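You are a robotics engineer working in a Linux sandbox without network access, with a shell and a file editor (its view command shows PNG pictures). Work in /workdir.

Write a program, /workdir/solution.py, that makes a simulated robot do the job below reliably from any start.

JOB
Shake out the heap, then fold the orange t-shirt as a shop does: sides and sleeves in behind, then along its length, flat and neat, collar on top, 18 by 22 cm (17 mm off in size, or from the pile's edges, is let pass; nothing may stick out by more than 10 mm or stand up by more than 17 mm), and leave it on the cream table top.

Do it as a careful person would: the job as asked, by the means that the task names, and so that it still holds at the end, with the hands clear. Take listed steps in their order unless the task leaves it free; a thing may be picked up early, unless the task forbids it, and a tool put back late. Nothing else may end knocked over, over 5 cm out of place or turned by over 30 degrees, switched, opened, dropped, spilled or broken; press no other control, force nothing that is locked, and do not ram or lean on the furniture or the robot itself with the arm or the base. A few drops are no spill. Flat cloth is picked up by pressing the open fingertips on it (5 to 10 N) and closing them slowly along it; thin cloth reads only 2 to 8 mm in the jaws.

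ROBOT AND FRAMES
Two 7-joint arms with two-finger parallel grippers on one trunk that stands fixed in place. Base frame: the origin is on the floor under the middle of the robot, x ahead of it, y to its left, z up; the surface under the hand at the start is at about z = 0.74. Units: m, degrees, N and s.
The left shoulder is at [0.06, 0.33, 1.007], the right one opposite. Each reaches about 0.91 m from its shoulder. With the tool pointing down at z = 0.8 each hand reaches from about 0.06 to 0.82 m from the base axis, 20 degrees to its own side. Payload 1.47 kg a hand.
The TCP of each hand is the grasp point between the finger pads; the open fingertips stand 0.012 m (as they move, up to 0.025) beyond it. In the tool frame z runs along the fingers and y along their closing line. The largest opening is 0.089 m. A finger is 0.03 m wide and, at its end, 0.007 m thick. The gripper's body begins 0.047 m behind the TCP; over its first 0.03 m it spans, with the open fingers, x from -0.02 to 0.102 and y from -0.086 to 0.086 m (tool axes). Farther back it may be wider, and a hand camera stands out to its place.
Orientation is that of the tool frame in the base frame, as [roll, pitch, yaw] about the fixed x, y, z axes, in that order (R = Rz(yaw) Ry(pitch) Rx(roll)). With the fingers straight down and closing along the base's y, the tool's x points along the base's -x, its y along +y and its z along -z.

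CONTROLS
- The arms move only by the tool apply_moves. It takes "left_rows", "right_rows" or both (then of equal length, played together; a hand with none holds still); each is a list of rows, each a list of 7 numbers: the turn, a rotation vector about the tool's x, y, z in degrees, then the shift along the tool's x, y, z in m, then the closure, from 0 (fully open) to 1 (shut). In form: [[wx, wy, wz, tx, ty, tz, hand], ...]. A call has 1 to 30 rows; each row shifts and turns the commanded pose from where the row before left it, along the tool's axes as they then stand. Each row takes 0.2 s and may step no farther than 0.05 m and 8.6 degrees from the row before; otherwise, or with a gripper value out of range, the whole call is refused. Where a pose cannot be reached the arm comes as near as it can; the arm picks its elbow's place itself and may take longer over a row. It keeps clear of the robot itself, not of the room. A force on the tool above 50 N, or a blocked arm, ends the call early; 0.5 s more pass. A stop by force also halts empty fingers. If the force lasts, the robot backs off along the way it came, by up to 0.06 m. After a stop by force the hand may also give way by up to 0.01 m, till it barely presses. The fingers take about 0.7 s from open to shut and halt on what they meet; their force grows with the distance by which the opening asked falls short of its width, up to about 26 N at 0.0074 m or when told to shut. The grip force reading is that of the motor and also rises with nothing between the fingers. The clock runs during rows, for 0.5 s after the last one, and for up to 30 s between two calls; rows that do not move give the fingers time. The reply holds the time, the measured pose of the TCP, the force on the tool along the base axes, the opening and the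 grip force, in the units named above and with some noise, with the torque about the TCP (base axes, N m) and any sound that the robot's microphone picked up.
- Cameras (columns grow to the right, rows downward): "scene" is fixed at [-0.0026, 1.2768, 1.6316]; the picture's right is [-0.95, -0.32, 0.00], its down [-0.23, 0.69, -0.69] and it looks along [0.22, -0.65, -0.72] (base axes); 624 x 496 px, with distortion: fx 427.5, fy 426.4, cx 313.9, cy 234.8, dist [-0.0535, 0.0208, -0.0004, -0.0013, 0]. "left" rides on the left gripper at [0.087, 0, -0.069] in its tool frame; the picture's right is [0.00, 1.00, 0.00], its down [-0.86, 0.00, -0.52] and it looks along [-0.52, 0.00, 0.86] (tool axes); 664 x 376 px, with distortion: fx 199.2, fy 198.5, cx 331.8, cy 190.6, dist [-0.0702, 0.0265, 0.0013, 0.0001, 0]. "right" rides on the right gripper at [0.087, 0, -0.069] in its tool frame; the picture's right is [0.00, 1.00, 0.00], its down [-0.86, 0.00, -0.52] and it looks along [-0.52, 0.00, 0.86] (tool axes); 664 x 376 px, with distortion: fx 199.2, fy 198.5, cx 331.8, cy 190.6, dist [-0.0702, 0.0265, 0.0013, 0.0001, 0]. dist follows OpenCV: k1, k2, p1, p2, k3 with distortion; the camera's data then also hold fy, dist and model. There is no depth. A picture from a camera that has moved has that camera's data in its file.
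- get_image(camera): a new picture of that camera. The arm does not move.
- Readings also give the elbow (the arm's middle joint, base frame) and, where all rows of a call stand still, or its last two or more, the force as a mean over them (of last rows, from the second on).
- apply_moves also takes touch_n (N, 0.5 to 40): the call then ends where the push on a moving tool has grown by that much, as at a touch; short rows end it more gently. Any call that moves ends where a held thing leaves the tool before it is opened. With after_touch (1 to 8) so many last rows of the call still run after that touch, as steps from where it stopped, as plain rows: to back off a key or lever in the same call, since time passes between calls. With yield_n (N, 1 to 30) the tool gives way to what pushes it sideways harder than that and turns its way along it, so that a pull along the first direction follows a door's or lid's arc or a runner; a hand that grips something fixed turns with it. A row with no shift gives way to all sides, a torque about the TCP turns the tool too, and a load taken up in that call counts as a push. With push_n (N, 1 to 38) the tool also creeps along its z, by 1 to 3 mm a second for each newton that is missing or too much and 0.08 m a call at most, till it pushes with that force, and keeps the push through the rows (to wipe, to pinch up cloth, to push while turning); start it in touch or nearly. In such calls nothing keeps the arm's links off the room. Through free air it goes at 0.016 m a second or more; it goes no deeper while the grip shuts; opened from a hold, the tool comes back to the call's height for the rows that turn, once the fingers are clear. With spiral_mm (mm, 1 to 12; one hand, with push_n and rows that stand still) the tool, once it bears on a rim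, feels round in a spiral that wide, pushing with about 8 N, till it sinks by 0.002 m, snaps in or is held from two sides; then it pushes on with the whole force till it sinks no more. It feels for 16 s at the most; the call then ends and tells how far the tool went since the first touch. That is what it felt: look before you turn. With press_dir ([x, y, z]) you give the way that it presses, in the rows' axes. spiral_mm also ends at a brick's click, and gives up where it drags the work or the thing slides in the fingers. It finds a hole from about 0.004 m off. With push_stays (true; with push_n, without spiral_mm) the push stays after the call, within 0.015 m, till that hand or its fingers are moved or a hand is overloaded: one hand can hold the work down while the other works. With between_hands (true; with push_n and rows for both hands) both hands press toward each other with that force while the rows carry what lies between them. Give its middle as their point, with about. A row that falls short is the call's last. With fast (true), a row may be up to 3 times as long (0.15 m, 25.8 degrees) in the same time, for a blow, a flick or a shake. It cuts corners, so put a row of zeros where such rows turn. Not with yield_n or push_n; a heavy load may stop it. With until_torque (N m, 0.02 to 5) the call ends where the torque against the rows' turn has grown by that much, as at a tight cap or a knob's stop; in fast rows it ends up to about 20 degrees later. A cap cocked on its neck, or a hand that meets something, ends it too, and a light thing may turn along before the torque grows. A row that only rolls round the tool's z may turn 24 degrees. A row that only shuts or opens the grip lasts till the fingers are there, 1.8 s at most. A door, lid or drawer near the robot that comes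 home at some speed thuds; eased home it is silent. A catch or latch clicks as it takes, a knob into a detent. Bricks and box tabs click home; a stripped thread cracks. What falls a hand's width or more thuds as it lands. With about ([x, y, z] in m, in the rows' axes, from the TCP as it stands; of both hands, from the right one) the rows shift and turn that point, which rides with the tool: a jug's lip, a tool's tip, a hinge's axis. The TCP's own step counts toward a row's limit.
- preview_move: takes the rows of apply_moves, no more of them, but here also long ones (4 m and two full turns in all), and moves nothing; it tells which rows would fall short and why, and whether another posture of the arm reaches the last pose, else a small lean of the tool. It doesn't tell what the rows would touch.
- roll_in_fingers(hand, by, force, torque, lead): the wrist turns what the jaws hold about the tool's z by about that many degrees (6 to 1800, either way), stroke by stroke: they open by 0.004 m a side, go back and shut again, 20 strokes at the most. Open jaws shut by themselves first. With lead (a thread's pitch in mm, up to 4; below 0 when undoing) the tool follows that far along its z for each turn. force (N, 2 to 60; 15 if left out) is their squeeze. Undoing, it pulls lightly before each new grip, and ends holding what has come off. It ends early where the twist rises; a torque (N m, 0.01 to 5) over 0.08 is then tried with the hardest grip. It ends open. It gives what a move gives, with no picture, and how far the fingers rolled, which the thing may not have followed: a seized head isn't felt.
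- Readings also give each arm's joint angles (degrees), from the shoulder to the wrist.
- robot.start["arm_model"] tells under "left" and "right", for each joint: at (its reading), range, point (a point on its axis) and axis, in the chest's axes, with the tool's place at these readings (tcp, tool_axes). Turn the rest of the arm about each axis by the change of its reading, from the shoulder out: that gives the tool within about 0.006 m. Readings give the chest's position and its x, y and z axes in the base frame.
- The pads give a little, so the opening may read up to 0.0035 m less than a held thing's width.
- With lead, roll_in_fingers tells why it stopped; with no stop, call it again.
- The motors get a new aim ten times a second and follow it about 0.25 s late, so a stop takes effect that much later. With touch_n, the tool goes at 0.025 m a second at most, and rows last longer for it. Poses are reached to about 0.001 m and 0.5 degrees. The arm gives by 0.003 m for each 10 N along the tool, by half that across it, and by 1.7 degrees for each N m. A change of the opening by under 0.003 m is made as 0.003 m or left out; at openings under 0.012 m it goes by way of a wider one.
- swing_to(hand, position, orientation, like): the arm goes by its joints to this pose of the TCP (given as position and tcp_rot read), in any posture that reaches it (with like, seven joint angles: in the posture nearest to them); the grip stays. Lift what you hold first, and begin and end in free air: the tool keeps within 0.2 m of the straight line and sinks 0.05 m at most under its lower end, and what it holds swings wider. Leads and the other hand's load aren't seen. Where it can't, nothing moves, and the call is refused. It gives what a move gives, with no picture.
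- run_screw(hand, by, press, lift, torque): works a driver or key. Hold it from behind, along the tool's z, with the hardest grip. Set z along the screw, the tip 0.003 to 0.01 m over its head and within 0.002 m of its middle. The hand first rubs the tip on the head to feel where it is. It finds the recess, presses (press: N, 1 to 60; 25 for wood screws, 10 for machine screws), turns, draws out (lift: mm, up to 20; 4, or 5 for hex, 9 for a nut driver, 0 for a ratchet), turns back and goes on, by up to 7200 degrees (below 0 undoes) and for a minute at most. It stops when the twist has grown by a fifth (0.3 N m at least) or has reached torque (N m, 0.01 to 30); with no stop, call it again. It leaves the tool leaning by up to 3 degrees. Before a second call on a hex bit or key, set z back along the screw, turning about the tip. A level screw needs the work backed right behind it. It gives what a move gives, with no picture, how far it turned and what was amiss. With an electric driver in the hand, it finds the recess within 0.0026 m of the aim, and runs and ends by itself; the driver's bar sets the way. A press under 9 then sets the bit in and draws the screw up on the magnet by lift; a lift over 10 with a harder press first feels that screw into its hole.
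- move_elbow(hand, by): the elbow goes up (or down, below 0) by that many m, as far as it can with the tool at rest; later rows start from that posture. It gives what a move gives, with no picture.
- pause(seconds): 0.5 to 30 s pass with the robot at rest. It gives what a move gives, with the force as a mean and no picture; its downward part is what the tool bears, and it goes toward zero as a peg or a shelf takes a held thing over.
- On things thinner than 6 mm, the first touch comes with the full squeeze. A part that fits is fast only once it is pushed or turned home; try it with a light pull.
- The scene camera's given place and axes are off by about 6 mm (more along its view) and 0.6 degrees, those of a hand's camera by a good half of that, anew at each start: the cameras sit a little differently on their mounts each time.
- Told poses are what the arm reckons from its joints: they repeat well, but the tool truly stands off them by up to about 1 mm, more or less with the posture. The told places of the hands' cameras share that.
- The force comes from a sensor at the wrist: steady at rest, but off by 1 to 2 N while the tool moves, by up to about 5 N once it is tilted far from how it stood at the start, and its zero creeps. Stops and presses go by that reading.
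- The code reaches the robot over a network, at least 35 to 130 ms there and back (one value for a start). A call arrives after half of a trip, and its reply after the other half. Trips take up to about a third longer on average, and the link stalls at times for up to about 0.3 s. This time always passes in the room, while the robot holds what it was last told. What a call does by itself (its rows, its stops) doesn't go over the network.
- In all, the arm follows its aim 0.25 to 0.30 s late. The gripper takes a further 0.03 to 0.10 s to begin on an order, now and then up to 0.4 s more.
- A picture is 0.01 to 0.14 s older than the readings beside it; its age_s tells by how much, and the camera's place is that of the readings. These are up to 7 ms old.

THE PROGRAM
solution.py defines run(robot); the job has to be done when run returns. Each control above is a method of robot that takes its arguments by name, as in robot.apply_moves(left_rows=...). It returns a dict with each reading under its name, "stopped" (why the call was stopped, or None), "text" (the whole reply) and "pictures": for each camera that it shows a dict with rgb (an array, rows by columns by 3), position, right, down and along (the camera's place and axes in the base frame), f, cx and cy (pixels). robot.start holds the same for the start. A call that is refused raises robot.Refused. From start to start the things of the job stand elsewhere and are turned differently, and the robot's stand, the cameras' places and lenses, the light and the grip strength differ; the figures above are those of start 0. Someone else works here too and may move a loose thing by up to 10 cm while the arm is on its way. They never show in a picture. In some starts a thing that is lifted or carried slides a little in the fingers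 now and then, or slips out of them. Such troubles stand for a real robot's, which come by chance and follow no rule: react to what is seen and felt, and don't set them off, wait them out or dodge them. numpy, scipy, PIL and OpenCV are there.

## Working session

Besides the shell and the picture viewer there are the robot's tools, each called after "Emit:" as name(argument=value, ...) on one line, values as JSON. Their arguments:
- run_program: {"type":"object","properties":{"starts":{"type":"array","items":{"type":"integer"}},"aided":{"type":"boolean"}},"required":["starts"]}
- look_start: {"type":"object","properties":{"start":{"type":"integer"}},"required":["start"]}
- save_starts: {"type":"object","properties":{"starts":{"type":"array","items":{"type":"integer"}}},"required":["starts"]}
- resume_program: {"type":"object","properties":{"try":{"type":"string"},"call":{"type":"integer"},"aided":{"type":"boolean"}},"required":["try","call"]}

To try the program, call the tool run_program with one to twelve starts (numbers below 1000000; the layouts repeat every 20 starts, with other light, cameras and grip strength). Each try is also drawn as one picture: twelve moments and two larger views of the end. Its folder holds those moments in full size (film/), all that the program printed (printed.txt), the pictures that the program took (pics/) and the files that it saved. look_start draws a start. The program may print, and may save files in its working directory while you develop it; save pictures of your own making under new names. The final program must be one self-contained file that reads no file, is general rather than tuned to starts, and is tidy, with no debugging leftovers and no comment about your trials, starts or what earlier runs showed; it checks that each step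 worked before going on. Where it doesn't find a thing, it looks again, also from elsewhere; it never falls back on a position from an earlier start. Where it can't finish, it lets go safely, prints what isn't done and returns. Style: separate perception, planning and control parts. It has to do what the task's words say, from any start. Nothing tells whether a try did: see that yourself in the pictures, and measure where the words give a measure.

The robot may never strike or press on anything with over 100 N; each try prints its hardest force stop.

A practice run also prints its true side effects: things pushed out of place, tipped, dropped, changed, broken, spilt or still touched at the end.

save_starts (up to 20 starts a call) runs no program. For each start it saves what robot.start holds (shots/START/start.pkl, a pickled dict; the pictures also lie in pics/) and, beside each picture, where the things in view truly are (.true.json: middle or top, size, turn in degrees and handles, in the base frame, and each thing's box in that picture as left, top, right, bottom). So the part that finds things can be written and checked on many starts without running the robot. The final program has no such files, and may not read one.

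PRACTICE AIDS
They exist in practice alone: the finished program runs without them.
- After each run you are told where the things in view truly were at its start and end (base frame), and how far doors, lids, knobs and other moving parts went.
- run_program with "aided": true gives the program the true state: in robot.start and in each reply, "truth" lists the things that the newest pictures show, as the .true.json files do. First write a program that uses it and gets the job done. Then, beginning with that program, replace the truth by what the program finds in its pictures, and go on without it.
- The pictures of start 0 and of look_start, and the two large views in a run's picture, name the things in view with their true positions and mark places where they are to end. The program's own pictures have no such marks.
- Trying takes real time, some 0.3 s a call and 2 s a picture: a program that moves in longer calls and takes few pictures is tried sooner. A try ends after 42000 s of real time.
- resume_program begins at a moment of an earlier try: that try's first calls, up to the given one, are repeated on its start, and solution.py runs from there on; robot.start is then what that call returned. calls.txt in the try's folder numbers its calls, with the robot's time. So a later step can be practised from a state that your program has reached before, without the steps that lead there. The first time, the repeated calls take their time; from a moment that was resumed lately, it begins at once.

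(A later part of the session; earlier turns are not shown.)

View /workdir/tmp/a.png

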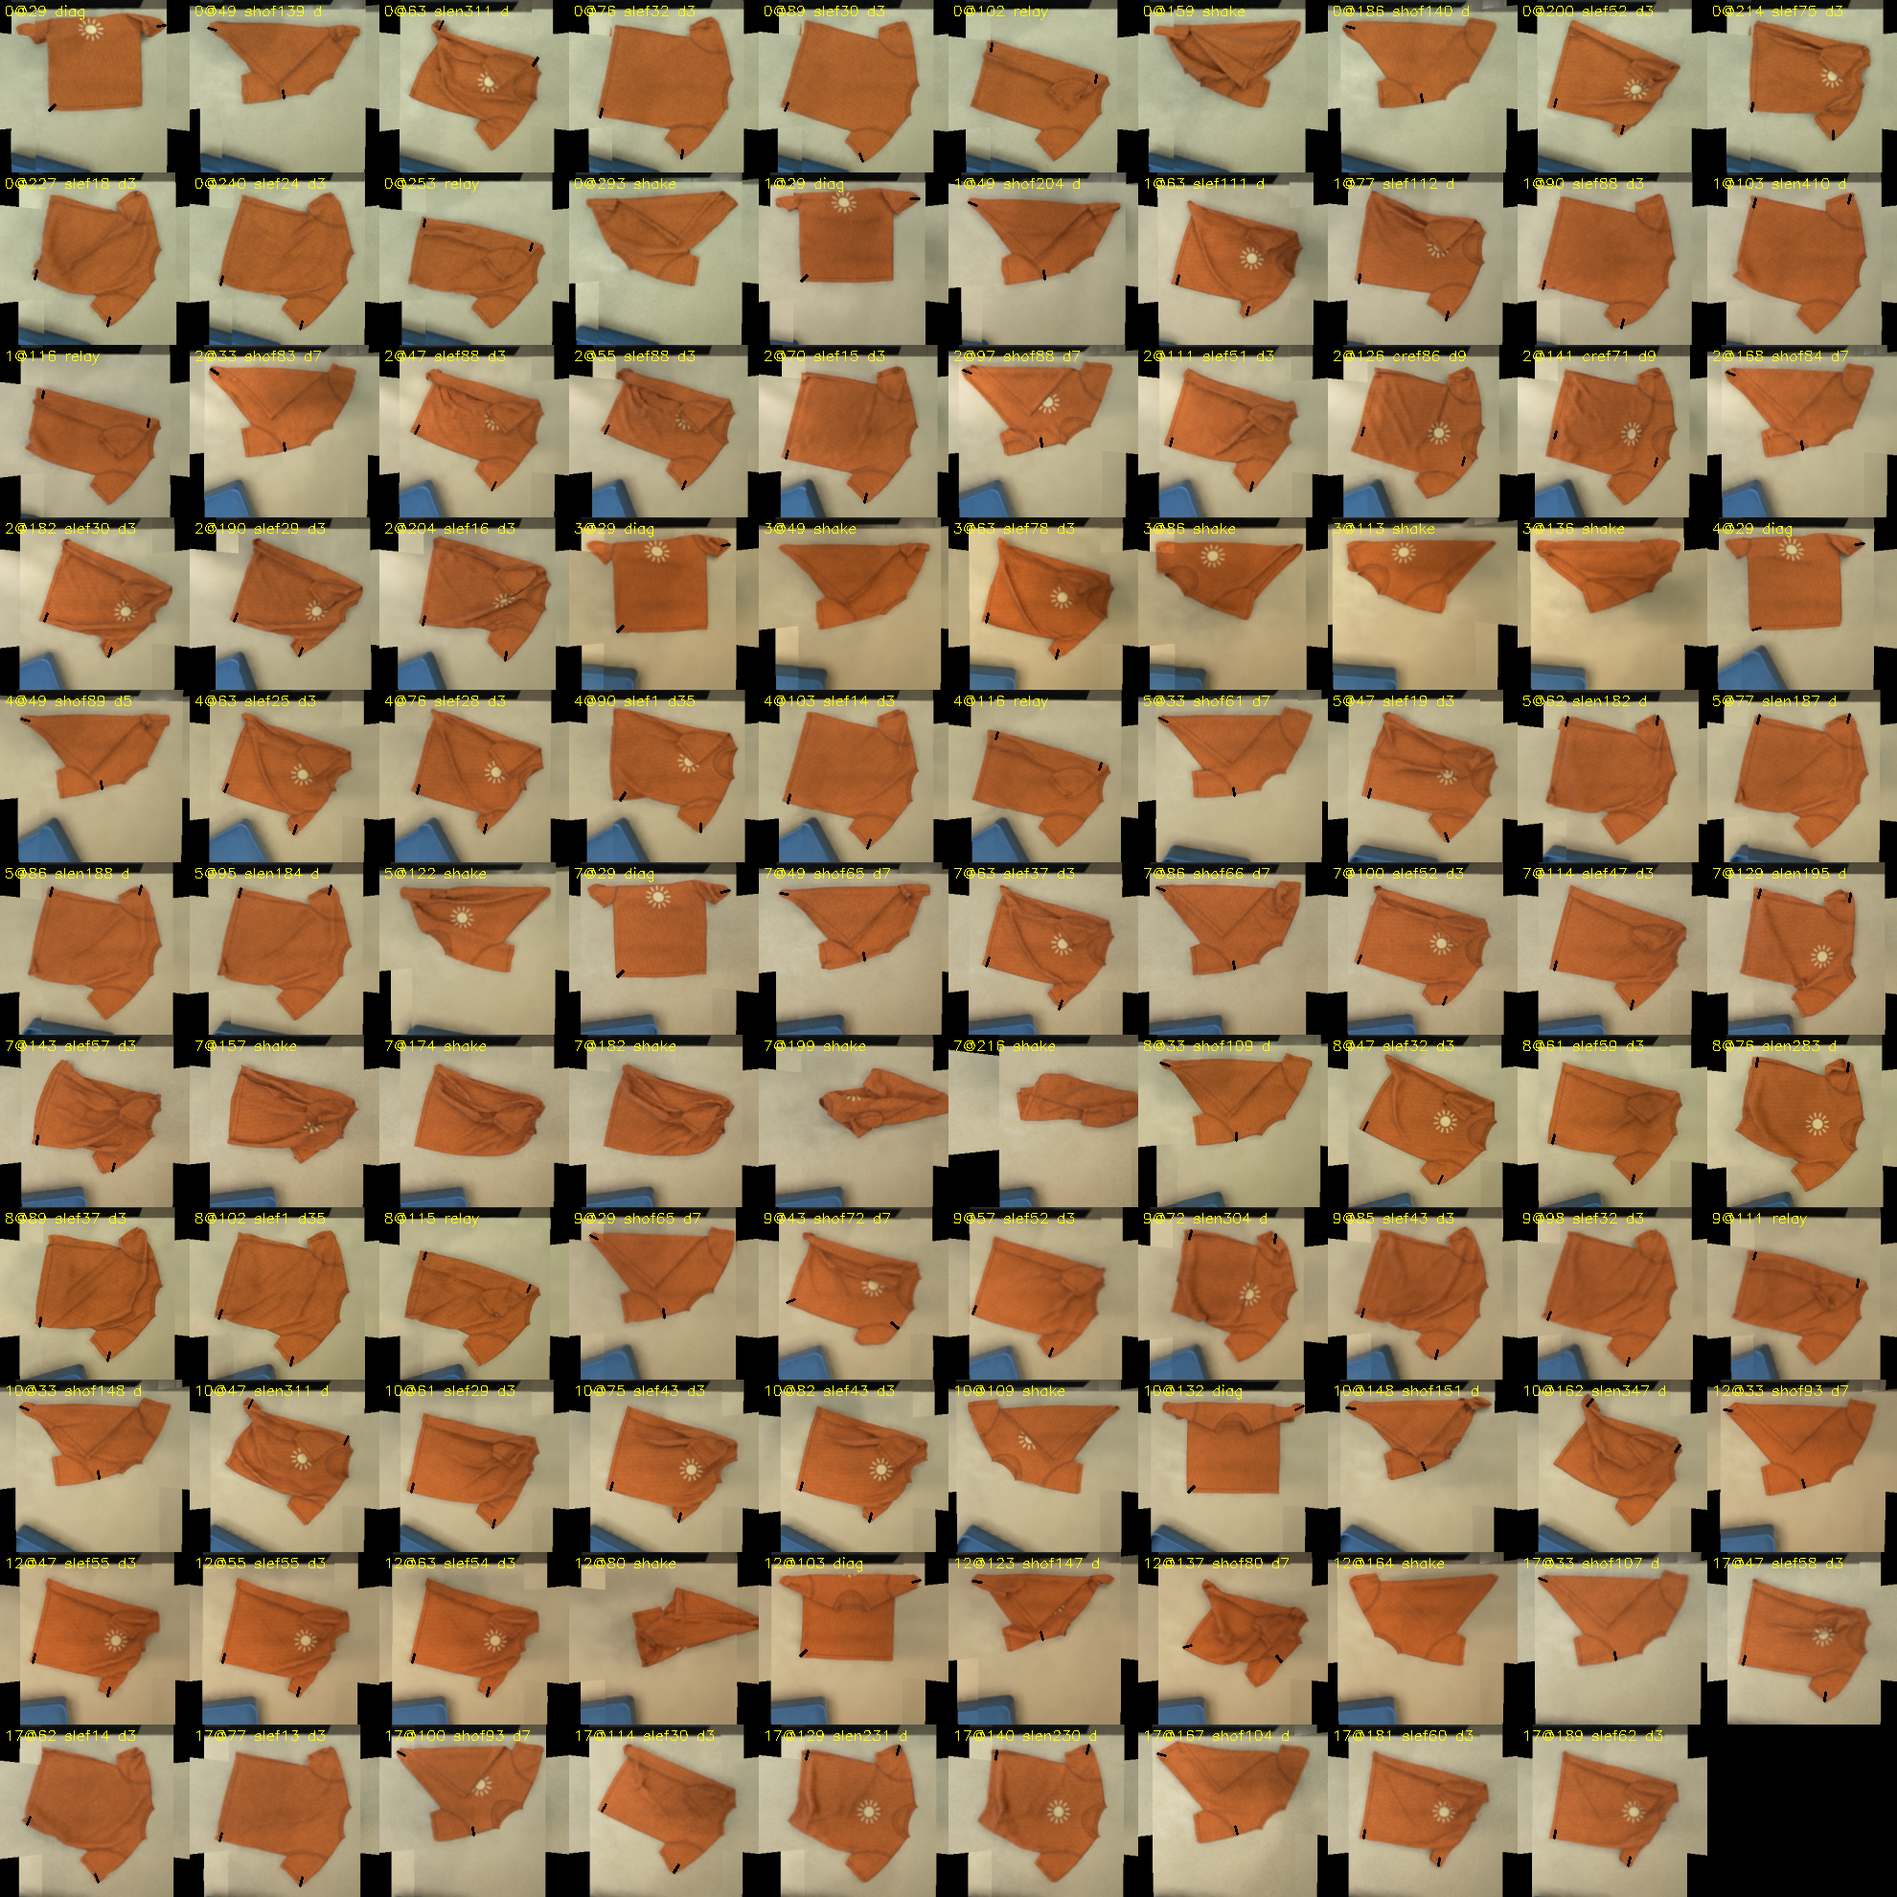

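```bash
cd /workdir; ls; wc -l src/*.py dev/*.py; cat src/1_geometry.py
```

```text
__pycache__
dev
pics
runs
shots
solution.py
src
start0
tmp
tools
   135 src/1_geometry.py
   219 src/2_perception.py
   326 src/3_planning.py
   386 src/4_control.py
   127 src/5_job.py
   133 dev/act.py
   115 dev/act_v1.py
   187 dev/base.py
   189 dev/base_v1.py
    30 dev/exp10.py
    58 dev/exp2.py
    35 dev/exp3.py
    97 dev/exp4.py
    26 dev/exp5.py
    29 dev/exp6.py
    39 dev/exp7.py
    36 dev/exp8.py
    15 dev/exp9.py
    68 dev/fit.py
    91 dev/lib0.py
    13 dev/main.py
    30 dev/replay.py
    75 dev/see.py
    75 dev/see_v1.py
    52 dev/spy.py
  2586 total
"""Shakes out a heaped t-shirt, lays it flat on its face and folds it as a shop does.

The parts, in order: geometry, perception, planning, control, and the job that joins them.
Lengths are in metres, angles in degrees, heights above the table top.
"""
from contextlib import suppress
from dataclasses import dataclass, replace

import cv2
import numpy as np
from scipy import ndimage, optimize
from scipy.spatial.transform import Rotation

# ---------------------------------------------------------------------------------------------
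# Geometry
# ---------------------------------------------------------------------------------------------

HANDS = ("left", "right")
BASE = {"left": np.array([0.06, 0.33, 1.007]), "right": np.array([0.06, -0.33, 1.007])}
TABLE_Z = 0.74
OPEN = 0.089
FINGERTIP = 0.0243

# Points on the flat shirt's outline, as (along from the hem, across from the middle line).
HEM, ARMPIT, CUFF, SLEEVE, SHOULDER, NECK, NAPE = HALF = np.array(
    [(0.0, 0.160), (0.262, 0.160), (0.246, 0.205), (0.328, 0.249), (0.394, 0.136), (0.433, 0.053), (0.421, 0.028)])
PRINT = np.array([0.283, 0.0])
PILE_LENGTH, PILE_WIDTH = 0.22, 0.18
FOLDED_HALF = np.array([(0.0, PILE_WIDTH / 2), (0.415, PILE_WIDTH / 2), NECK, NAPE])

# The outline after no, one, two and three folds.
SHAPES = [np.vstack([far * [1, -1], near[::-1]]) for far, near in
          ((HALF, HALF), (HALF, FOLDED_HALF), (FOLDED_HALF, FOLDED_HALF))]
SHAPES.append(np.array([(0, -1), (1, -1), (1, 1), (0, 1)]) * [PILE_LENGTH, PILE_WIDTH / 2])
PATTERN = SHAPES[0]


class Mishap(Exception):
    """A step did not go as planned."""


def unit(degrees):
    return np.array([np.cos(np.radians(degrees)), np.sin(np.radians(degrees))])


def heading(v):
    return float(np.degrees(np.arctan2(v[1], v[0])))


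def length(v):
    return float(np.linalg.norm(v))


def direction(v):
    return np.asarray(v, float) / max(length(v), 1e-9)


def nearest_turn(angle, to, period=360):
    """The angle, changed by whole periods so that it comes nearest to another."""
    return to + (angle - to + period / 2) % period - period / 2


def resampled(points, spacing, closed=True):
    points = np.vstack([points, points[:1]]) if closed else np.asarray(points)
    run = np.r_[0, np.cumsum(np.linalg.norm(np.diff(points, axis=0), axis=1))]
    marks = np.linspace(0, run[-1], max(int(run[-1] / spacing), 8), endpoint=not closed)
    return np.column_stack([np.interp(marks, run, points[:, k]) for k in (0, 1)])


@dataclass(frozen=True)
class Frame:
    """Where the shirt lies: the middle of its hem, and the heading from there to the collar."""
    origin: np.ndarray
    angle: float

    @property
    def axes(self):
        return np.array([unit(self.angle), unit(self.angle + 90)])

    def place(self, points):
        return self.origin + np.asarray(points) @ self.axes

    def local(self, points):
        return (np.asarray(points) - self.origin) @ self.axes.T


@dataclass(frozen=True)
class Pose:
    """A hand's aim: the place and height of its shut fingertips, the heading of its camera's side, the way
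    in which the fingers point off the vertical (a level vector as long as the angle), and its opening."""
    xy: np.ndarray
    z: float
    facing: float
    lean: np.ndarray
    width: float

    @property
    def rotation(self):
        tilt = Rotation.from_rotvec([self.lean[1], -self.lean[0], 0], degrees=True)
        return tilt * Rotation.from_euler("xz", [180, self.facing], degrees=True)

    @property
    def position(self):
        return np.array([*self.xy, TABLE_Z + self.z]) - self.rotation.apply([0, 0, FINGERTIP])

    def toward(self, other, t):
        return Pose(*(np.add(np.multiply(a, 1 - t), np.multiply(b, t))
                      for a, b in zip(vars(self).values(), vars(other).values())))


def fingertip_rise(width):
    """How much higher the fingertips stand at this opening than when shut."""
    return FINGERTIP + 0.030 - np.sqrt(0.055 ** 2 - (width / 2 - 0.009) ** 2)


def bearing(hand, xy):
    return heading(np.asarray(xy) - BASE[hand][:2])


def radius(hand, xy):
    return length(np.asarray(xy) - BASE[hand][:2])


def in_reach(hand, pose):
    along = pose.rotation.apply([0, 0, 1])
    wrist = pose.position - 0.247 * along - BASE[hand]
    return np.hypot(wrist @ along, length(np.cross(wrist, along)) - 0.076) < 0.628


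def leaned_to_reach(hand, pose):
    outward = unit(bearing(hand, pose.xy))
    leaned = (replace(pose, lean=pose.lean + extra * outward) for extra in range(0, 90, 3))
    return next((trial for trial in leaned if in_reach(hand, trial)), pose)
```

```bash
cd /workdir; cat src/2_*.py
```

```text
# ---------------------------------------------------------------------------------------------
# Perception
# ---------------------------------------------------------------------------------------------

CELL = 0.002
CORNER = np.array([0.14, -0.3])
CELLS = (420, 720)
GRID = CORNER + CELL * np.moveaxis(np.indices(CELLS), 0, -1)


def sample(field, xy):
    return ndimage.map_coordinates(field, np.moveaxis((np.asarray(xy) - CORNER) / CELL, -1, 0),
                                   order=1, mode="nearest")


def project(picture, xy, height):
    """Pixel columns and rows of points at a height over the table; -1 for those far outside the view."""
    axes = np.array([picture[k] for k in ("right", "down", "along")], np.float32)
    points = np.dstack([xy, np.full(xy.shape[:2], TABLE_Z + height)]) - picture["position"]
    x, y, depth = np.moveaxis(points.astype(np.float32) @ axes.T, -1, 0)
    x, y = (np.clip(c / np.maximum(depth, 1e-3), -3, 3) for c in (x, y))
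    k1, k2, p1, p2, k3 = picture.get("dist", np.zeros(5))
    r2 = x * x + y * y
    radial = 1 + r2 * (k1 + r2 * (k2 + r2 * k3))
    u = picture["cx"] + picture["f"] * (x * radial + 2 * p1 * x * y + p2 * (r2 + 2 * x * x))
    v = picture["cy"] + picture.get("fy", picture["f"]) * (y * radial + p1 * (r2 + 2 * y * y) + 2 * p2 * x * y)
    ahead = (depth > 0.02) & (r2 < 6)
    return np.where(ahead, u, -1).astype(np.float32), np.where(ahead, v, -1).astype(np.float32)


def from_above(picture, height):
    """The picture laid onto the grid, and which cells its camera sees past the fingers."""
    rgb = np.asarray(picture["rgb"], np.float32)
    u, v = project(picture, GRID, height)
    seen = (u > 1) & (v > 1) & (u < rgb.shape[1] - 2) & (v < rgb.shape[0] - 2)
    if "opening" in picture:
        side, low = np.abs(u - picture["cx"]) / picture["f"], (v - picture["cy"]) / picture["f"]
        between, beside = 4.2 * picture["opening"] - 0.09, 5.3 * picture["opening"] + 0.25
        seen &= (low < 0.08) | ((side < between) & (low < 0.55)) | ((side > beside) & (low < 0.36))
    return cv2.remap(rgb, u, v, cv2.INTER_LINEAR), seen


def largest(mask):
    labels, count = ndimage.label(mask)
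    return labels == 1 + np.argmax(np.bincount(labels.ravel())[1:]) if count else mask


def signed_distance(mask):
    """Distance from the mask's outline, below zero inside."""
    if not mask.any():
        return np.ones(CELLS)
    return CELL * np.where(mask, 0.5 - ndimage.distance_transform_edt(mask),
                           ndimage.distance_transform_edt(~mask) - 0.5)


class View:
    """What some pictures show of the table, as maps on the grid."""

    def __init__(self, pictures, height=0.003):
        shares, votes = np.zeros((3, *CELLS)), np.zeros(CELLS)
        for picture in pictures:
            rgb, seen = from_above(picture, height)
            red, green, blue = np.moveaxis(rgb, -1, 0)
            light = np.percentile(red[seen], 75) if seen.any() else 1.0
            orange = (red - green > 0.17 * (red + green + 10)) & (red > 0.3 * light)
            weight = np.minimum(ndimage.distance_transform_edt(seen), 10)
            for share, kind in zip(shares, (orange, red < 0.45 * light, blue > 1.25 * red + 10)):
                share += weight * ndimage.gaussian_filter(1.0 * kind, 1.5)
            votes += weight
        self.orange, dark, blue = (ndimage.binary_opening(share > votes / 2) for share in shares)
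        self.pictures, self.seen, self.confirmed = pictures, votes > 0, False
        self.cloth = ndimage.binary_fill_holes(largest(self.orange))
        self.area = self.cloth.sum() * CELL ** 2
        self.distance = signed_distance(self.cloth)
        self.to_tub = signed_distance(blue)
        self.to_border = signed_distance((dark | blue) & (self.distance > 0.006))

    @property
    def found(self):
        return self.area > 0.008

    @property
    def whole(self):
        return self.found and self.seen[ndimage.binary_dilation(self.cloth, iterations=2)].all()

    @property
    def centre(self):
        return GRID[self.cloth].mean(0)

    @property
    def outline(self):
        contours = cv2.findContours(self.cloth.astype(np.uint8), cv2.RETR_EXTERNAL, cv2.CHAIN_APPROX_NONE)[0]
        return CORNER + CELL * max(contours, key=len)[:, 0, ::-1]

    @property
    def shows_print(self):
        """Whether the pale print on the shirt's front is in sight."""
        return (self.cloth & ~self.orange).sum() * CELL ** 2 > 0.0003

    def tips(self, reach=0.05):
        """Points where the outline sticks out, the most slender first, each with the way into the cloth."""
        rim, cells = self.outline, GRID[self.cloth][::3]
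        near = np.linalg.norm(rim[:, None] - cells, axis=2) < reach
        cover = ndimage.gaussian_filter1d(near.sum(1) * 3 * CELL ** 2 / (np.pi * reach ** 2), 2, mode="wrap")
        peaks = np.flatnonzero((cover == ndimage.minimum_filter1d(cover, 25, mode="wrap")) & (cover < 0.47))
        return [(rim[k], direction(cells[near[k]].mean(0) - rim[k])) for k in peaks[np.argsort(cover[peaks])]]

    def corner(self, near, outward, reach=0.04):
        """The point of the cloth around a place that lies farthest in a direction."""
        rim = self.outline
        gaps = np.linalg.norm(rim - near, axis=1)
        rim = rim[gaps <= max(reach, gaps.min())]
        return rim[np.argmax(rim @ outward)]

    def edge(self, near, outward, reach=0.04):
        """Where a line through a place leaves the cloth."""
        line = near + np.outer(np.arange(-reach, reach, 0.0005), outward)
        inside = np.flatnonzero(sample(self.distance, line) < 0)
        return line[inside[-1]] if len(inside) else np.asarray(near)

    def miss(self, frame, points):
        """How far a line through these points of the shirt keeps from the cloth's outline, at the worst."""
        return float(np.abs(sample(self.distance, frame.place(resampled(points, 0.005, closed=False)))).max())

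    def excess(self, frame, shape):
        """How far the cloth's outline keeps from a shape's, at the worst."""
        model = frame.place(resampled(shape, 0.003))
        return float(np.linalg.norm(self.outline[::2, None] - model, axis=2).min(1).max())

    def agrees_with(self, other, around, reach=0.04):
        """Whether both views show the cloth alike around a place."""
        disc = (np.linalg.norm(GRID - around, axis=2) < reach) & self.seen & other.seen
        return (self.orange != other.orange)[disc].sum() * CELL ** 2 < 0.2 * np.pi * reach ** 2


def refit(view, points, frame):
    """The frame near a given one that puts these points of the shirt on the cloth's outline."""
    fit = optimize.least_squares(lambda p: sample(view.distance, Frame(p[:2], np.degrees(p[2])).place(points)),
                                 [*frame.origin, np.radians(frame.angle)], loss="arctan", f_scale=0.008, max_nfev=30).x
    return Frame(fit[:2], float(np.degrees(fit[2])))


def fit_shape(view, shape, near_angle=None):
    """The frame in which the most of a shape's outline runs along the cloth's, and the share that does."""
    points = resampled(shape, 0.01)
    model, rim = points @ [1, 1j], resampled(view.outline, 0.01) @ [1, 1j]

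    def chord(z, span):
        return np.exp(1j * np.angle(np.roll(z, -span) - np.roll(z, span)))

    def misses(turn, shift, offset=0):
        z = np.multiply.outer(turn, model + offset) + np.asarray(shift)[..., None]
        return sample(view.distance, np.stack([z.real, z.imag], -1))

    def share(turn, shift, slack):
        miss = misses(turn, shift)
        cloth_inside = np.clip((miss - misses(turn, shift, 0.008j * chord(model, 1))) / 0.008, 0, 1)
        return (cloth_inside * np.exp(-(miss / slack) ** 2) - 0.5 * np.clip(-miss / 0.03 - 0.3, 0, 1)).mean(-1)

    turns = chord(rim, 4)[:, None] / chord(model, 4)[::3]
    turns, shifts = turns.ravel(), (rim[:, None] - turns * model[::3]).ravel()
    shares = share(turns, shifts, 0.012)
    if near_angle is not None:
        shares[np.cos(np.angle(turns) - np.radians(near_angle)) < 0.8] = -1
    frames = [refit(view, points, Frame(np.array([shifts[k].real, shifts[k].imag]), np.angle(turns[k], deg=True)))
              for k in np.argsort(-shares)[:20]]
    shares = [share(unit(f.angle) @ [1, 1j], f.origin @ [1, 1j], 0.008) for f in frames]
    return frames[int(np.argmax(shares))], float(max(shares))


def fit_part(view, line, frame):
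    """The frame near a given one that fits one part of the outline best, and by how much that part misses."""
    points = resampled(line, 0.008, closed=False)
    middle = points.mean(0)

    def moved(along, across, turn):
        turned = Frame(frame.place(middle + [along, across]), frame.angle + turn)
        return Frame(turned.place(-middle), turned.angle)

    def mean_miss(trial):
        return np.abs(sample(view.distance, trial.place(points))).mean()

    trials = sorted((moved(*step) for step in np.mgrid[-0.06:0.061:0.015, -0.03:0.031:0.015, -12:13:6].reshape(3, -1).T),
                    key=mean_miss)
    best = min((refit(view, points, trial) for trial in (frame, *trials[:4])), key=mean_miss)
    return best, view.miss(best, line)


def wrinkling(view, frame):
    """The contrast of the shading beside the first flap, which is low where the shirt lies smooth."""
    along, across = np.moveaxis(frame.local(GRID), -1, 0)
    body = (along > 0.03) & (along < 0.37) & (across > -0.135) & (across < np.where(along < 0.19, -0.005, -0.095))
    body, contrasts = body & (view.distance < -0.006), []
    for picture in view.pictures:
        rgb, seen = from_above(picture, 0.003)
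        cloth = 1.0 * (seen & view.orange & (view.distance < -0.004))
        fine, coarse = (ndimage.gaussian_filter(cloth * np.log(rgb[..., 0] + 10), blur)
                        / np.maximum(ndimage.gaussian_filter(cloth, blur), 1e-3) for blur in (2.5, 7))
        contrasts.append(np.percentile(np.abs(fine - coarse)[body], 97))
    return float(np.mean(contrasts))


def measure_pile(view):
    """The folded shirt's width and length, how far anything sticks out beyond its four edges,
    and, by the place of the print, how far the collar lies short of its edge."""
    rim = view.outline
    centre, _, angle = cv2.minAreaRect(rim.astype(np.float32))
    frame = Frame(np.array(centre), angle)
    reaches = []
    for outward in (*frame.axes, *-frame.axes):
        places = frame.origin + np.outer(np.linspace(-0.07, 0.07, 15), [-outward[1], outward[0]])
        edge = [(view.edge(place, outward, 0.25) - place) @ outward for place in places]
        reaches.append((((rim - frame.origin) @ outward).max(), np.percentile(edge, 70)))
    farthest, usual = np.transpose(reaches)
    middle = frame.local(GRID[view.cloth & ~view.orange].mean(0))
    short = (farthest - np.r_[middle, -middle]).max() - (NECK[0] - PRINT[0])
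    return *sorted(farthest[:2] + farthest[2:]), (farthest - usual).max(), short
```

```bash
cd /workdir; cat src/3_*.py
```

```text
# ---------------------------------------------------------------------------------------------
# Planning
# ---------------------------------------------------------------------------------------------

# Where both arms reach what they need: for the open shirt, the second side fold, and the fold along the length.
OPEN_PLACE = Frame(np.array([0.388, 0.12]), 75.0)
SIDE_FOLD_PLACE = Frame(np.array([0.33, 0.11]), 77.0)
LENGTH_FOLD_PLACE = Frame(np.array([0.312, -0.097]), 75.0)
REACH = {"left": (0.2, 0.76), "right": (0.22, 0.765)}

# The hand's body seen from above, as the centres of discs: (toward the camera, along the closing line).
HAND_DISCS = np.array([(0, -0.06), (0, -0.03), (0, 0), (0, 0.03), (0, 0.06), (0.04, 0), (0.075, -0.02), (0.075, 0.02)])
DISC_RADIUS = 0.038

HEM_LINE = np.array([(0, -0.1), (0, 0.1)])
COLLAR_LINE = np.vstack([FOLDED_HALF[1:] * [1, -1], FOLDED_HALF[:0:-1]])
SEAM_LINE = np.array([HEM + [0.05, 0], ARMPIT - [0.03, 0]])
SLEEVE_LINE = np.array([(CUFF + SLEEVE) / 2, SLEEVE, (SLEEVE + SHOULDER) / 2])
SHOULDER_LINE = np.array([(SLEEVE + 3 * SHOULDER) / 4, SHOULDER, (SHOULDER + NECK) / 2])
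CREASE_LINE = np.array([(0.02, PILE_WIDTH / 2), (0.39, PILE_WIDTH / 2)])
HEM_PART = np.array([(0, -0.08), HEM, HEM + [0.15, 0]])
WHOLE_HEM_PART = np.array([(0, -0.14), HEM, HEM + [0.19, 0]])
COLLAR_PART = np.array([NECK * [1, -1], NAPE * [1, -1], NAPE, NECK, SHOULDER, (3 * SHOULDER + SLEEVE) / 4])
FOLDED_HEM_PART = np.array([(0, -0.08), FOLDED_HALF[0], FOLDED_HALF[0] + [0.15, 0]])
FOLDED_COLLAR_PART = np.array([NECK * [1, -1], NAPE * [1, -1], NAPE, NECK, FOLDED_HALF[1], FOLDED_HALF[1] - [0.1, 0]])
OPEN_AREA = 0.128


@dataclass(frozen=True)
class Grip:
    """A place on the cloth's edge, the way from it into the cloth, how much is taken, and the hand's attitude."""
    edge: np.ndarray
    inward: np.ndarray
    bite: float = 0.03
    facing: float = 0.0
    lean: tuple = (0, 0)

    @property
    def point(self):
        return self.edge + self.bite * self.inward


@dataclass(frozen=True)
class Laying:
    """Where the hands end, the way in which the cloth trails from them, how far it hangs from each,
    how far it is drawn over the table, and the height at which it is let go."""
    ends: dict
    way: np.ndarray
    depths: dict
    drag: float = 0.035
    floor: float = 0.008

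    def turn_from(self, points):
        line = heading(self.ends["left"] - self.ends["right"])
        return nearest_turn(line - heading(points["left"] - points["right"]), 0)


@dataclass(frozen=True)
class SideLay:
    """How to take the shirt along one side, shake it, and lay it into a frame, with so many folds then."""
    grips: dict
    shakes: list
    laying: Laying
    goal: Frame
    folds: int
    kind: str


def tub_clearance(view, grip):
    return sample(view.to_tub, Frame(grip.edge, grip.facing).place(HAND_DISCS)).min() - DISC_RADIUS


def can_take(view, hand, grip):
    low, high = REACH[hand]
    return (low < radius(hand, grip.point) < high and sample(view.to_border, [grip.point])[0] > 0.008
            and tub_clearance(view, grip) > 0)


def arms_apart(points):
    """Whether each hand keeps away from under the other arm."""
    return all(np.linalg.norm(np.linspace(BASE[other][:2], points[other], 30) - points[hand], axis=1).min() > 0.17
               for hand, other in (HANDS, HANDS[::-1]))


def can_take_both(view, grips):
    return (all(can_take(view, hand, grip) for hand, grip in grips.items())
            and arms_apart({hand: grip.point for hand, grip in grips.items()}))


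def faced(view, hand, grip, end=None, turn=0.0):
    """The grip with its camera on the side that spares the wrist's travel, turned a little if that clears the tub."""
    start, finish = bearing(hand, grip.point), bearing(hand, grip.point if end is None else end)

    def strain(option):
        travel = max(abs(option.facing - start), abs(option.facing + turn - finish))
        return (travel + 1000 * (travel > 165) + 400 * (option.inward @ grip.inward < 0.99)
                + 20000 * max(0.01 - tub_clearance(view, option), 0) + 1000 * (tub_clearance(view, option) < 0))

    ways = [heading(grip.inward) + twist for twist in (0, -35, 35)]
    return min((replace(grip, inward=unit(way), facing=nearest_turn(way + side, start))
                for way in ways for side in (90, -90)), key=strain)


def faced_for(view, grips, laying):
    """Both grips, faced for a laying; or None if they cannot be taken or turned that far."""
    turn = laying.turn_from({hand: grip.point for hand, grip in grips.items()})
    grips = {hand: faced(view, hand, grip, laying.ends[hand], turn) for hand, grip in grips.items()}
    return grips if abs(turn) < 110 and can_take_both(view, grips) else None


def tip_grip(view, near, within=0.06):
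    """A grip on the most slender tip of the outline around this place, if there is one."""
    return next((Grip(*tip, bite=0.028) for tip in view.tips() if length(tip[0] - near) < within), None)


def side_grips(view, frame, side):
    """The hem corner and the sleeve tip of one side, both taken across the shirt."""
    along, outward, facing = frame.axes[0], side * frame.axes[1], nearest_turn(frame.angle, 0)
    hem = view.corner(frame.place(HEM * [1, side]), direction(outward - along))
    sleeve = view.corner(frame.place(SLEEVE * [1, side]), direction(outward + 0.6 * along), 0.07)
    return dict(left=Grip(view.edge(sleeve - 0.005 * along, outward), -outward, facing=facing),
                right=Grip(view.edge(hem + 0.014 * along, outward), -outward, facing=facing))


def free_place(view, place, shape):
    """The place, shifted as little as keeps the shirt and the hands on its far side off the tub and the table's edge."""
    rim = resampled(shape, 0.015)

    def cost(offset):
        frame = Frame(place.origin + offset[:2], place.angle + offset[2])
        far_grips = [Grip(frame.place(tip * [1, -1]), frame.axes[1], facing=frame.angle) for tip in (HEM, SLEEVE)]
        tight = max(0, 0.015 - sample(view.to_border, frame.place(rim)).min())
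        tight += max(0, 0.015 - min(tub_clearance(view, grip) for grip in far_grips))
        return 10 * tight + length(offset[:2]) + 0.004 * abs(offset[2]), frame

    offsets = np.mgrid[-0.02:0.021:0.01, -0.02:0.081:0.01, -4:9:2].reshape(3, -1).T
    return min(map(cost, offsets), key=lambda option: option[0])[1]


def side_lay(view, kind, grips, held, trails, drag, folds=0):
    """The lay of a shirt that is held at these points of the pattern, or None if it cannot be taken so.
    It hangs toward each heading on the pattern in turn: to be shaken, and at last to be laid."""
    goal = free_place(view, (OPEN_PLACE, SIDE_FOLD_PLACE)[folds], SHAPES[folds])
    rim = goal.place(resampled(PATTERN, 0.015))
    while drag > 0.04 and sample(view.to_tub, rim - drag * goal.axes[1]).min() < 0.005:
        drag -= 0.01
    *shakes, laying = (Laying({hand: goal.place(held[hand]) for hand in HANDS}, unit(trail) @ goal.axes,
                              {hand: ((PATTERN - held[hand]) @ unit(trail)).max() for hand in HANDS},
                              drag, (0.008, P["floor"])[folds]) for trail in trails)
    grips = faced_for(view, grips, laying)
    return grips and SideLay(grips, shakes, laying, goal, folds, kind)


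def plan_lay_by_shoulder(view, frame, side):
    """Takes a shoulder and the hem corner below it, and shakes the rest of the shirt loose."""
    mirror = np.array([1, side])
    top, miss = fit_part(view, COLLAR_PART * mirror, frame)
    hem = tip_grip(view, top.place(HEM * mirror), 0.13)
    if miss > 0.02 or hem is None or view.miss(top, SEAM_LINE * mirror) > 0.052:
        return None
    inward = (unit(-150) * mirror) @ top.axes
    grips = dict(left=Grip(view.edge(top.place(SHOULDER * mirror), -inward), inward, 0.028), right=hem)
    span = np.clip(length(grips["left"].point - hem.point) + 0.008, 0.36, 0.39)
    held = dict(left=np.array([0.37, 0.122]), right=np.array([0.37 - span, 0.135]))
    return side_lay(view, "shoulder", grips, held, P["trails"], P["sho_drag"])


def plan_lay_by_sleeve(view, frame, side):
    """Takes a sleeve and the hem corner below it, of a shirt whose hem lies open; it comes down spread out."""
    bottom, miss = fit_part(view, HEM_PART * [1, side], frame)
    grips = side_grips(view, bottom, side)
    along, across = bottom.local(grips["left"].edge) * [1, side]
    if miss > 0.025 or across < 0.19 or not 0.22 < along < 0.37 or view.miss(frame, COLLAR_LINE) > 0.075:
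        return None
    held = dict(left=np.array([0.323 + P["extra"], 0.219]), right=np.array([0.014, 0.13]))
    return side_lay(view, "sleeve", grips, held, [P["slv_trail"]], 0.035)


def plan_lay_by_crease(view, frame, folded):
    """Takes both ends of the first crease. An open shirt has to lie face up: its far side then hangs down
    behind and comes to lie folded in. If that side is folded in already, the shirt is only laid anew."""
    side = 1 if folded else -1
    lines = (FOLDED_HEM_PART, FOLDED_COLLAR_PART) if folded else (WHOLE_HEM_PART * [1, -1], COLLAR_PART * [1, -1])
    (bottom, top), misses = zip(*(fit_part(view, line, frame) for line in lines))
    grips = {}
    for hand, part, along in (("left", top, CREASE_LINE[1, 0]), ("right", bottom, CREASE_LINE[0, 0])):
        place, inward = part.place([along, side * (PILE_WIDTH / 2 + P["out"])]), -side * part.axes[1]
        grips[hand] = Grip(view.edge(place - 0.005 * inward, -inward, 0.02) if folded else place, inward, 0.025)
    NOTE("crease?", folded, np.round(misses, 3), round(length(grips["left"].edge - grips["right"].edge), 3), bottom.angle - top.angle)
    if max(misses) > 0.016 or not 0.3 < length(grips["left"].edge - grips["right"].edge) < 0.385:
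        return None
    held = dict(left=CREASE_LINE[1] + [P["taut"], -0.025], right=CREASE_LINE[0] - [0, 0.025])
    return side_lay(view, "crease", grips, held, [-90] * (1 + P["shake"]), P["drag"], folds=1)


def plan_side_lay(view, frame):
    """The next lay on the way to a shirt that lies open and face up, and from there to its first fold; or None."""
    sides = (1, -1) if view.shows_print else (-1, 1)
    plan = view.shows_print and view.area > OPEN_AREA and plan_lay_by_crease(view, frame, folded=False)
    for planner in (plan_lay_by_sleeve, plan_lay_by_shoulder):
        for side in sides:
            plan = plan or planner(view, frame, side)
    return plan


def spread_laying(span):
    """A laying for cloth held by any two tips."""
    right = np.array([0.26, 0.05])
    return Laying(dict(left=right + [0, span], right=right), unit(0), dict(left=0.36, right=0.36))


def plan_diagonal(view, frame):
    """Grips on a hem corner and the opposite sleeve, for a shirt whose shoulders lie tucked over; or None."""
    body = [HEM_LINE, SEAM_LINE, SEAM_LINE * [1, -1]]
    if max(view.miss(frame, line) for line in body) > 0.02 or view.miss(frame, COLLAR_LINE) < 0.05:
        return None
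    for side in (1, -1):
        grips = dict(left=tip_grip(view, frame.place(SLEEVE * [1, -side]), 0.1), right=tip_grip(view, frame.place(HEM * [1, side])))
        grips = all(grips.values()) and faced_for(view, grips, spread_laying(0.46))
        if grips:
            return grips
    return None


def plan_first_grip(view, frame, tries):
    """The left hand's grip on a sleeve, or else on the most slender tip; after fruitless tries, on another one."""
    grips = [Grip(*tip, bite=0.028) for tip in view.tips()]
    grips += [Grip(point, direction(view.centre - point), 0.04) for point in resampled(view.outline, 0.08)]
    if frame is not None:
        sleeves = [frame.place(SLEEVE * [1, side]) for side in (1, -1) if view.miss(frame, SLEEVE_LINE * [1, side]) < 0.03]
        grips = [grip for grip in (tip_grip(view, sleeve) for sleeve in sleeves) if grip] + grips
    grips = [grip for grip in (faced(view, "left", grip) for grip in grips) if can_take(view, "left", grip)]
    if not grips:
        raise Mishap("no edge of the shirt is within reach")
    return grips[tries // 2 % len(grips)]


def plan_second_grip(view, first):
    """The right hand's grip on the far end of the cloth that trails from the left."""
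    grips = [faced(view, "right", Grip(*tip, bite=0.028)) for tip in view.tips()] if view.found else []
    grips = [grip for grip in grips if length(grip.edge - first) > 0.25 and can_take(view, "right", grip)]
    if not grips:
        raise Mishap("the shirt's free end is not within reach")
    return max(grips, key=lambda grip: length(grip.edge - first))


def lies_as(view, frame, folds, slack):
    """Whether the cloth lies neatly as it should after one or both side folds; `slack` widens the limits."""
    limits = [(HEM_LINE * [1, 0.8], 0.011 + 0.003 * folds), (COLLAR_LINE, 0.012 + 0.005 * folds), (CREASE_LINE, 0.017)]
    far_side = [(SEAM_LINE, 0.015), (SLEEVE_LINE, 0.023), (SHOULDER_LINE, 0.015)] if folds == 1 else [(CREASE_LINE, 0.017)]
    limits += [(line * [1, -1], limit) for line, limit in far_side]
    return (all(view.miss(frame, line) < slack * limit for line, limit in limits)
            and view.excess(frame, SHAPES[folds]) < slack * 0.025
            and (folds == 2 or wrinkling(view, frame) < slack * P["wr"]))


def plan_side_fold(view, frame):
    """Grips on the far side, and their places once it is folded in to the pile's width; or None."""
    grips, targets = side_grips(view, frame, -1), {}
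    for hand, grip in grips.items():
        along, across = frame.local(grip.point)
        first = frame.local(view.edge(frame.place([max(along, 0.05), PILE_WIDTH / 2]), frame.axes[1]))[1]
        crease = first - PILE_WIDTH - dict(left=0.005, right=0.002)[hand]
        targets[hand] = frame.place([along, 2 * crease - across])
    return (grips, targets) if abs(nearest_turn(frame.angle - SIDE_FOLD_PLACE.angle, 0)) < 25 and can_take_both(view, grips) else None


def shoulder_grips(view, frame):
    """Both corners of the strip's collar end; the wrists lean apart to make room for the left camera."""
    along, across = frame.axes
    return {hand: Grip(view.edge(frame.place([0.425, 0.069 * side]), along, 0.02), -along, 0.04,
                       nearest_turn(frame.angle - 90, 0), -8 * side * across) for hand, side in zip(HANDS, (1, -1))}


def can_fold_length(frame):
    return (radius("right", frame.place([0.41, -0.07])) < 0.755 and radius("left", frame.place([0.41, 0.07])) > 0.24
            and abs(nearest_turn(frame.angle - LENGTH_FOLD_PLACE.angle, 0)) < 10
            and length(frame.origin - LENGTH_FOLD_PLACE.origin) < 0.05)


def room_wanted(view, frame):
    """How far the strip has to be drawn toward its collar, so that the pile lies well on the table."""
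    shifts = np.arange(0, 0.1, 0.005)
    room = [sample(view.to_border, frame.place([(shift, -PILE_WIDTH / 2), (shift, 0)])).min() for shift in shifts]
    return next((shift for shift, free in zip(shifts, room) if free > 0.025), shifts[-1])


def plan_length_fold(view, frame, grips):
    """The grips' places, in the shirt's frame, that bring each of the collar's points onto the hem."""
    targets = {}
    for hand, side in zip(HANDS, (1, -1)):
        hem = np.median([frame.local(view.edge(frame.place([0, side * v]), -frame.axes[0]))[0] for v in np.linspace(0.02, 0.08, 7)])
        collar = frame.local(view.corner(frame.place(NECK * [1, side]), frame.axes[0], 0.02))[0]
        targets[hand] = frame.local(grips[hand].point) * [-1, 1] + [hem + collar + P["short"], 0]
    return targets


def follow_hem(before, frame, view, expected):
    """The shirt's frame once its hem, as seen before, has slid to about where it is expected."""
    points = frame.local(before.outline[::2])
    points = points[points[:, 0] < 0.09]
    if not view.found:
        return expected
    start = Frame(view.edge(expected.origin, -expected.axes[0], 0.06), expected.angle)
    points = points[sample(1.0 * view.seen, start.place(points)) > 0.99]
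    found = refit(view, points, start) if len(points) > 20 else expected
    NOTE("hem", expected, found, np.round(expected.local(found.origin), 4))
    moved = 0.007 < length(found.origin - expected.origin) < 0.06 and abs(found.angle - expected.angle) < 10
    return found if moved else expected


def flaw_of_pile(view):
    """What is wrong with the folded shirt, or None."""
    if not view.shows_print:
        return "the shirt's front is not on top"
    width, long, out, short = measure_pile(view)
    NOTE("pile", *np.round([width, long, out, short], 3))
    if short > 0.017:
        return f"the collar lies {1000 * short:.0f} mm short of the pile's edge"
    if max(abs(width - PILE_WIDTH), abs(long - PILE_LENGTH)) > 0.019:
        return f"the folded shirt measures {100 * width:.1f} by {100 * long:.1f} cm"
    if out > 0.014:
        return f"a part of the folded shirt sticks out by {1000 * out:.0f} mm"
    return None
```

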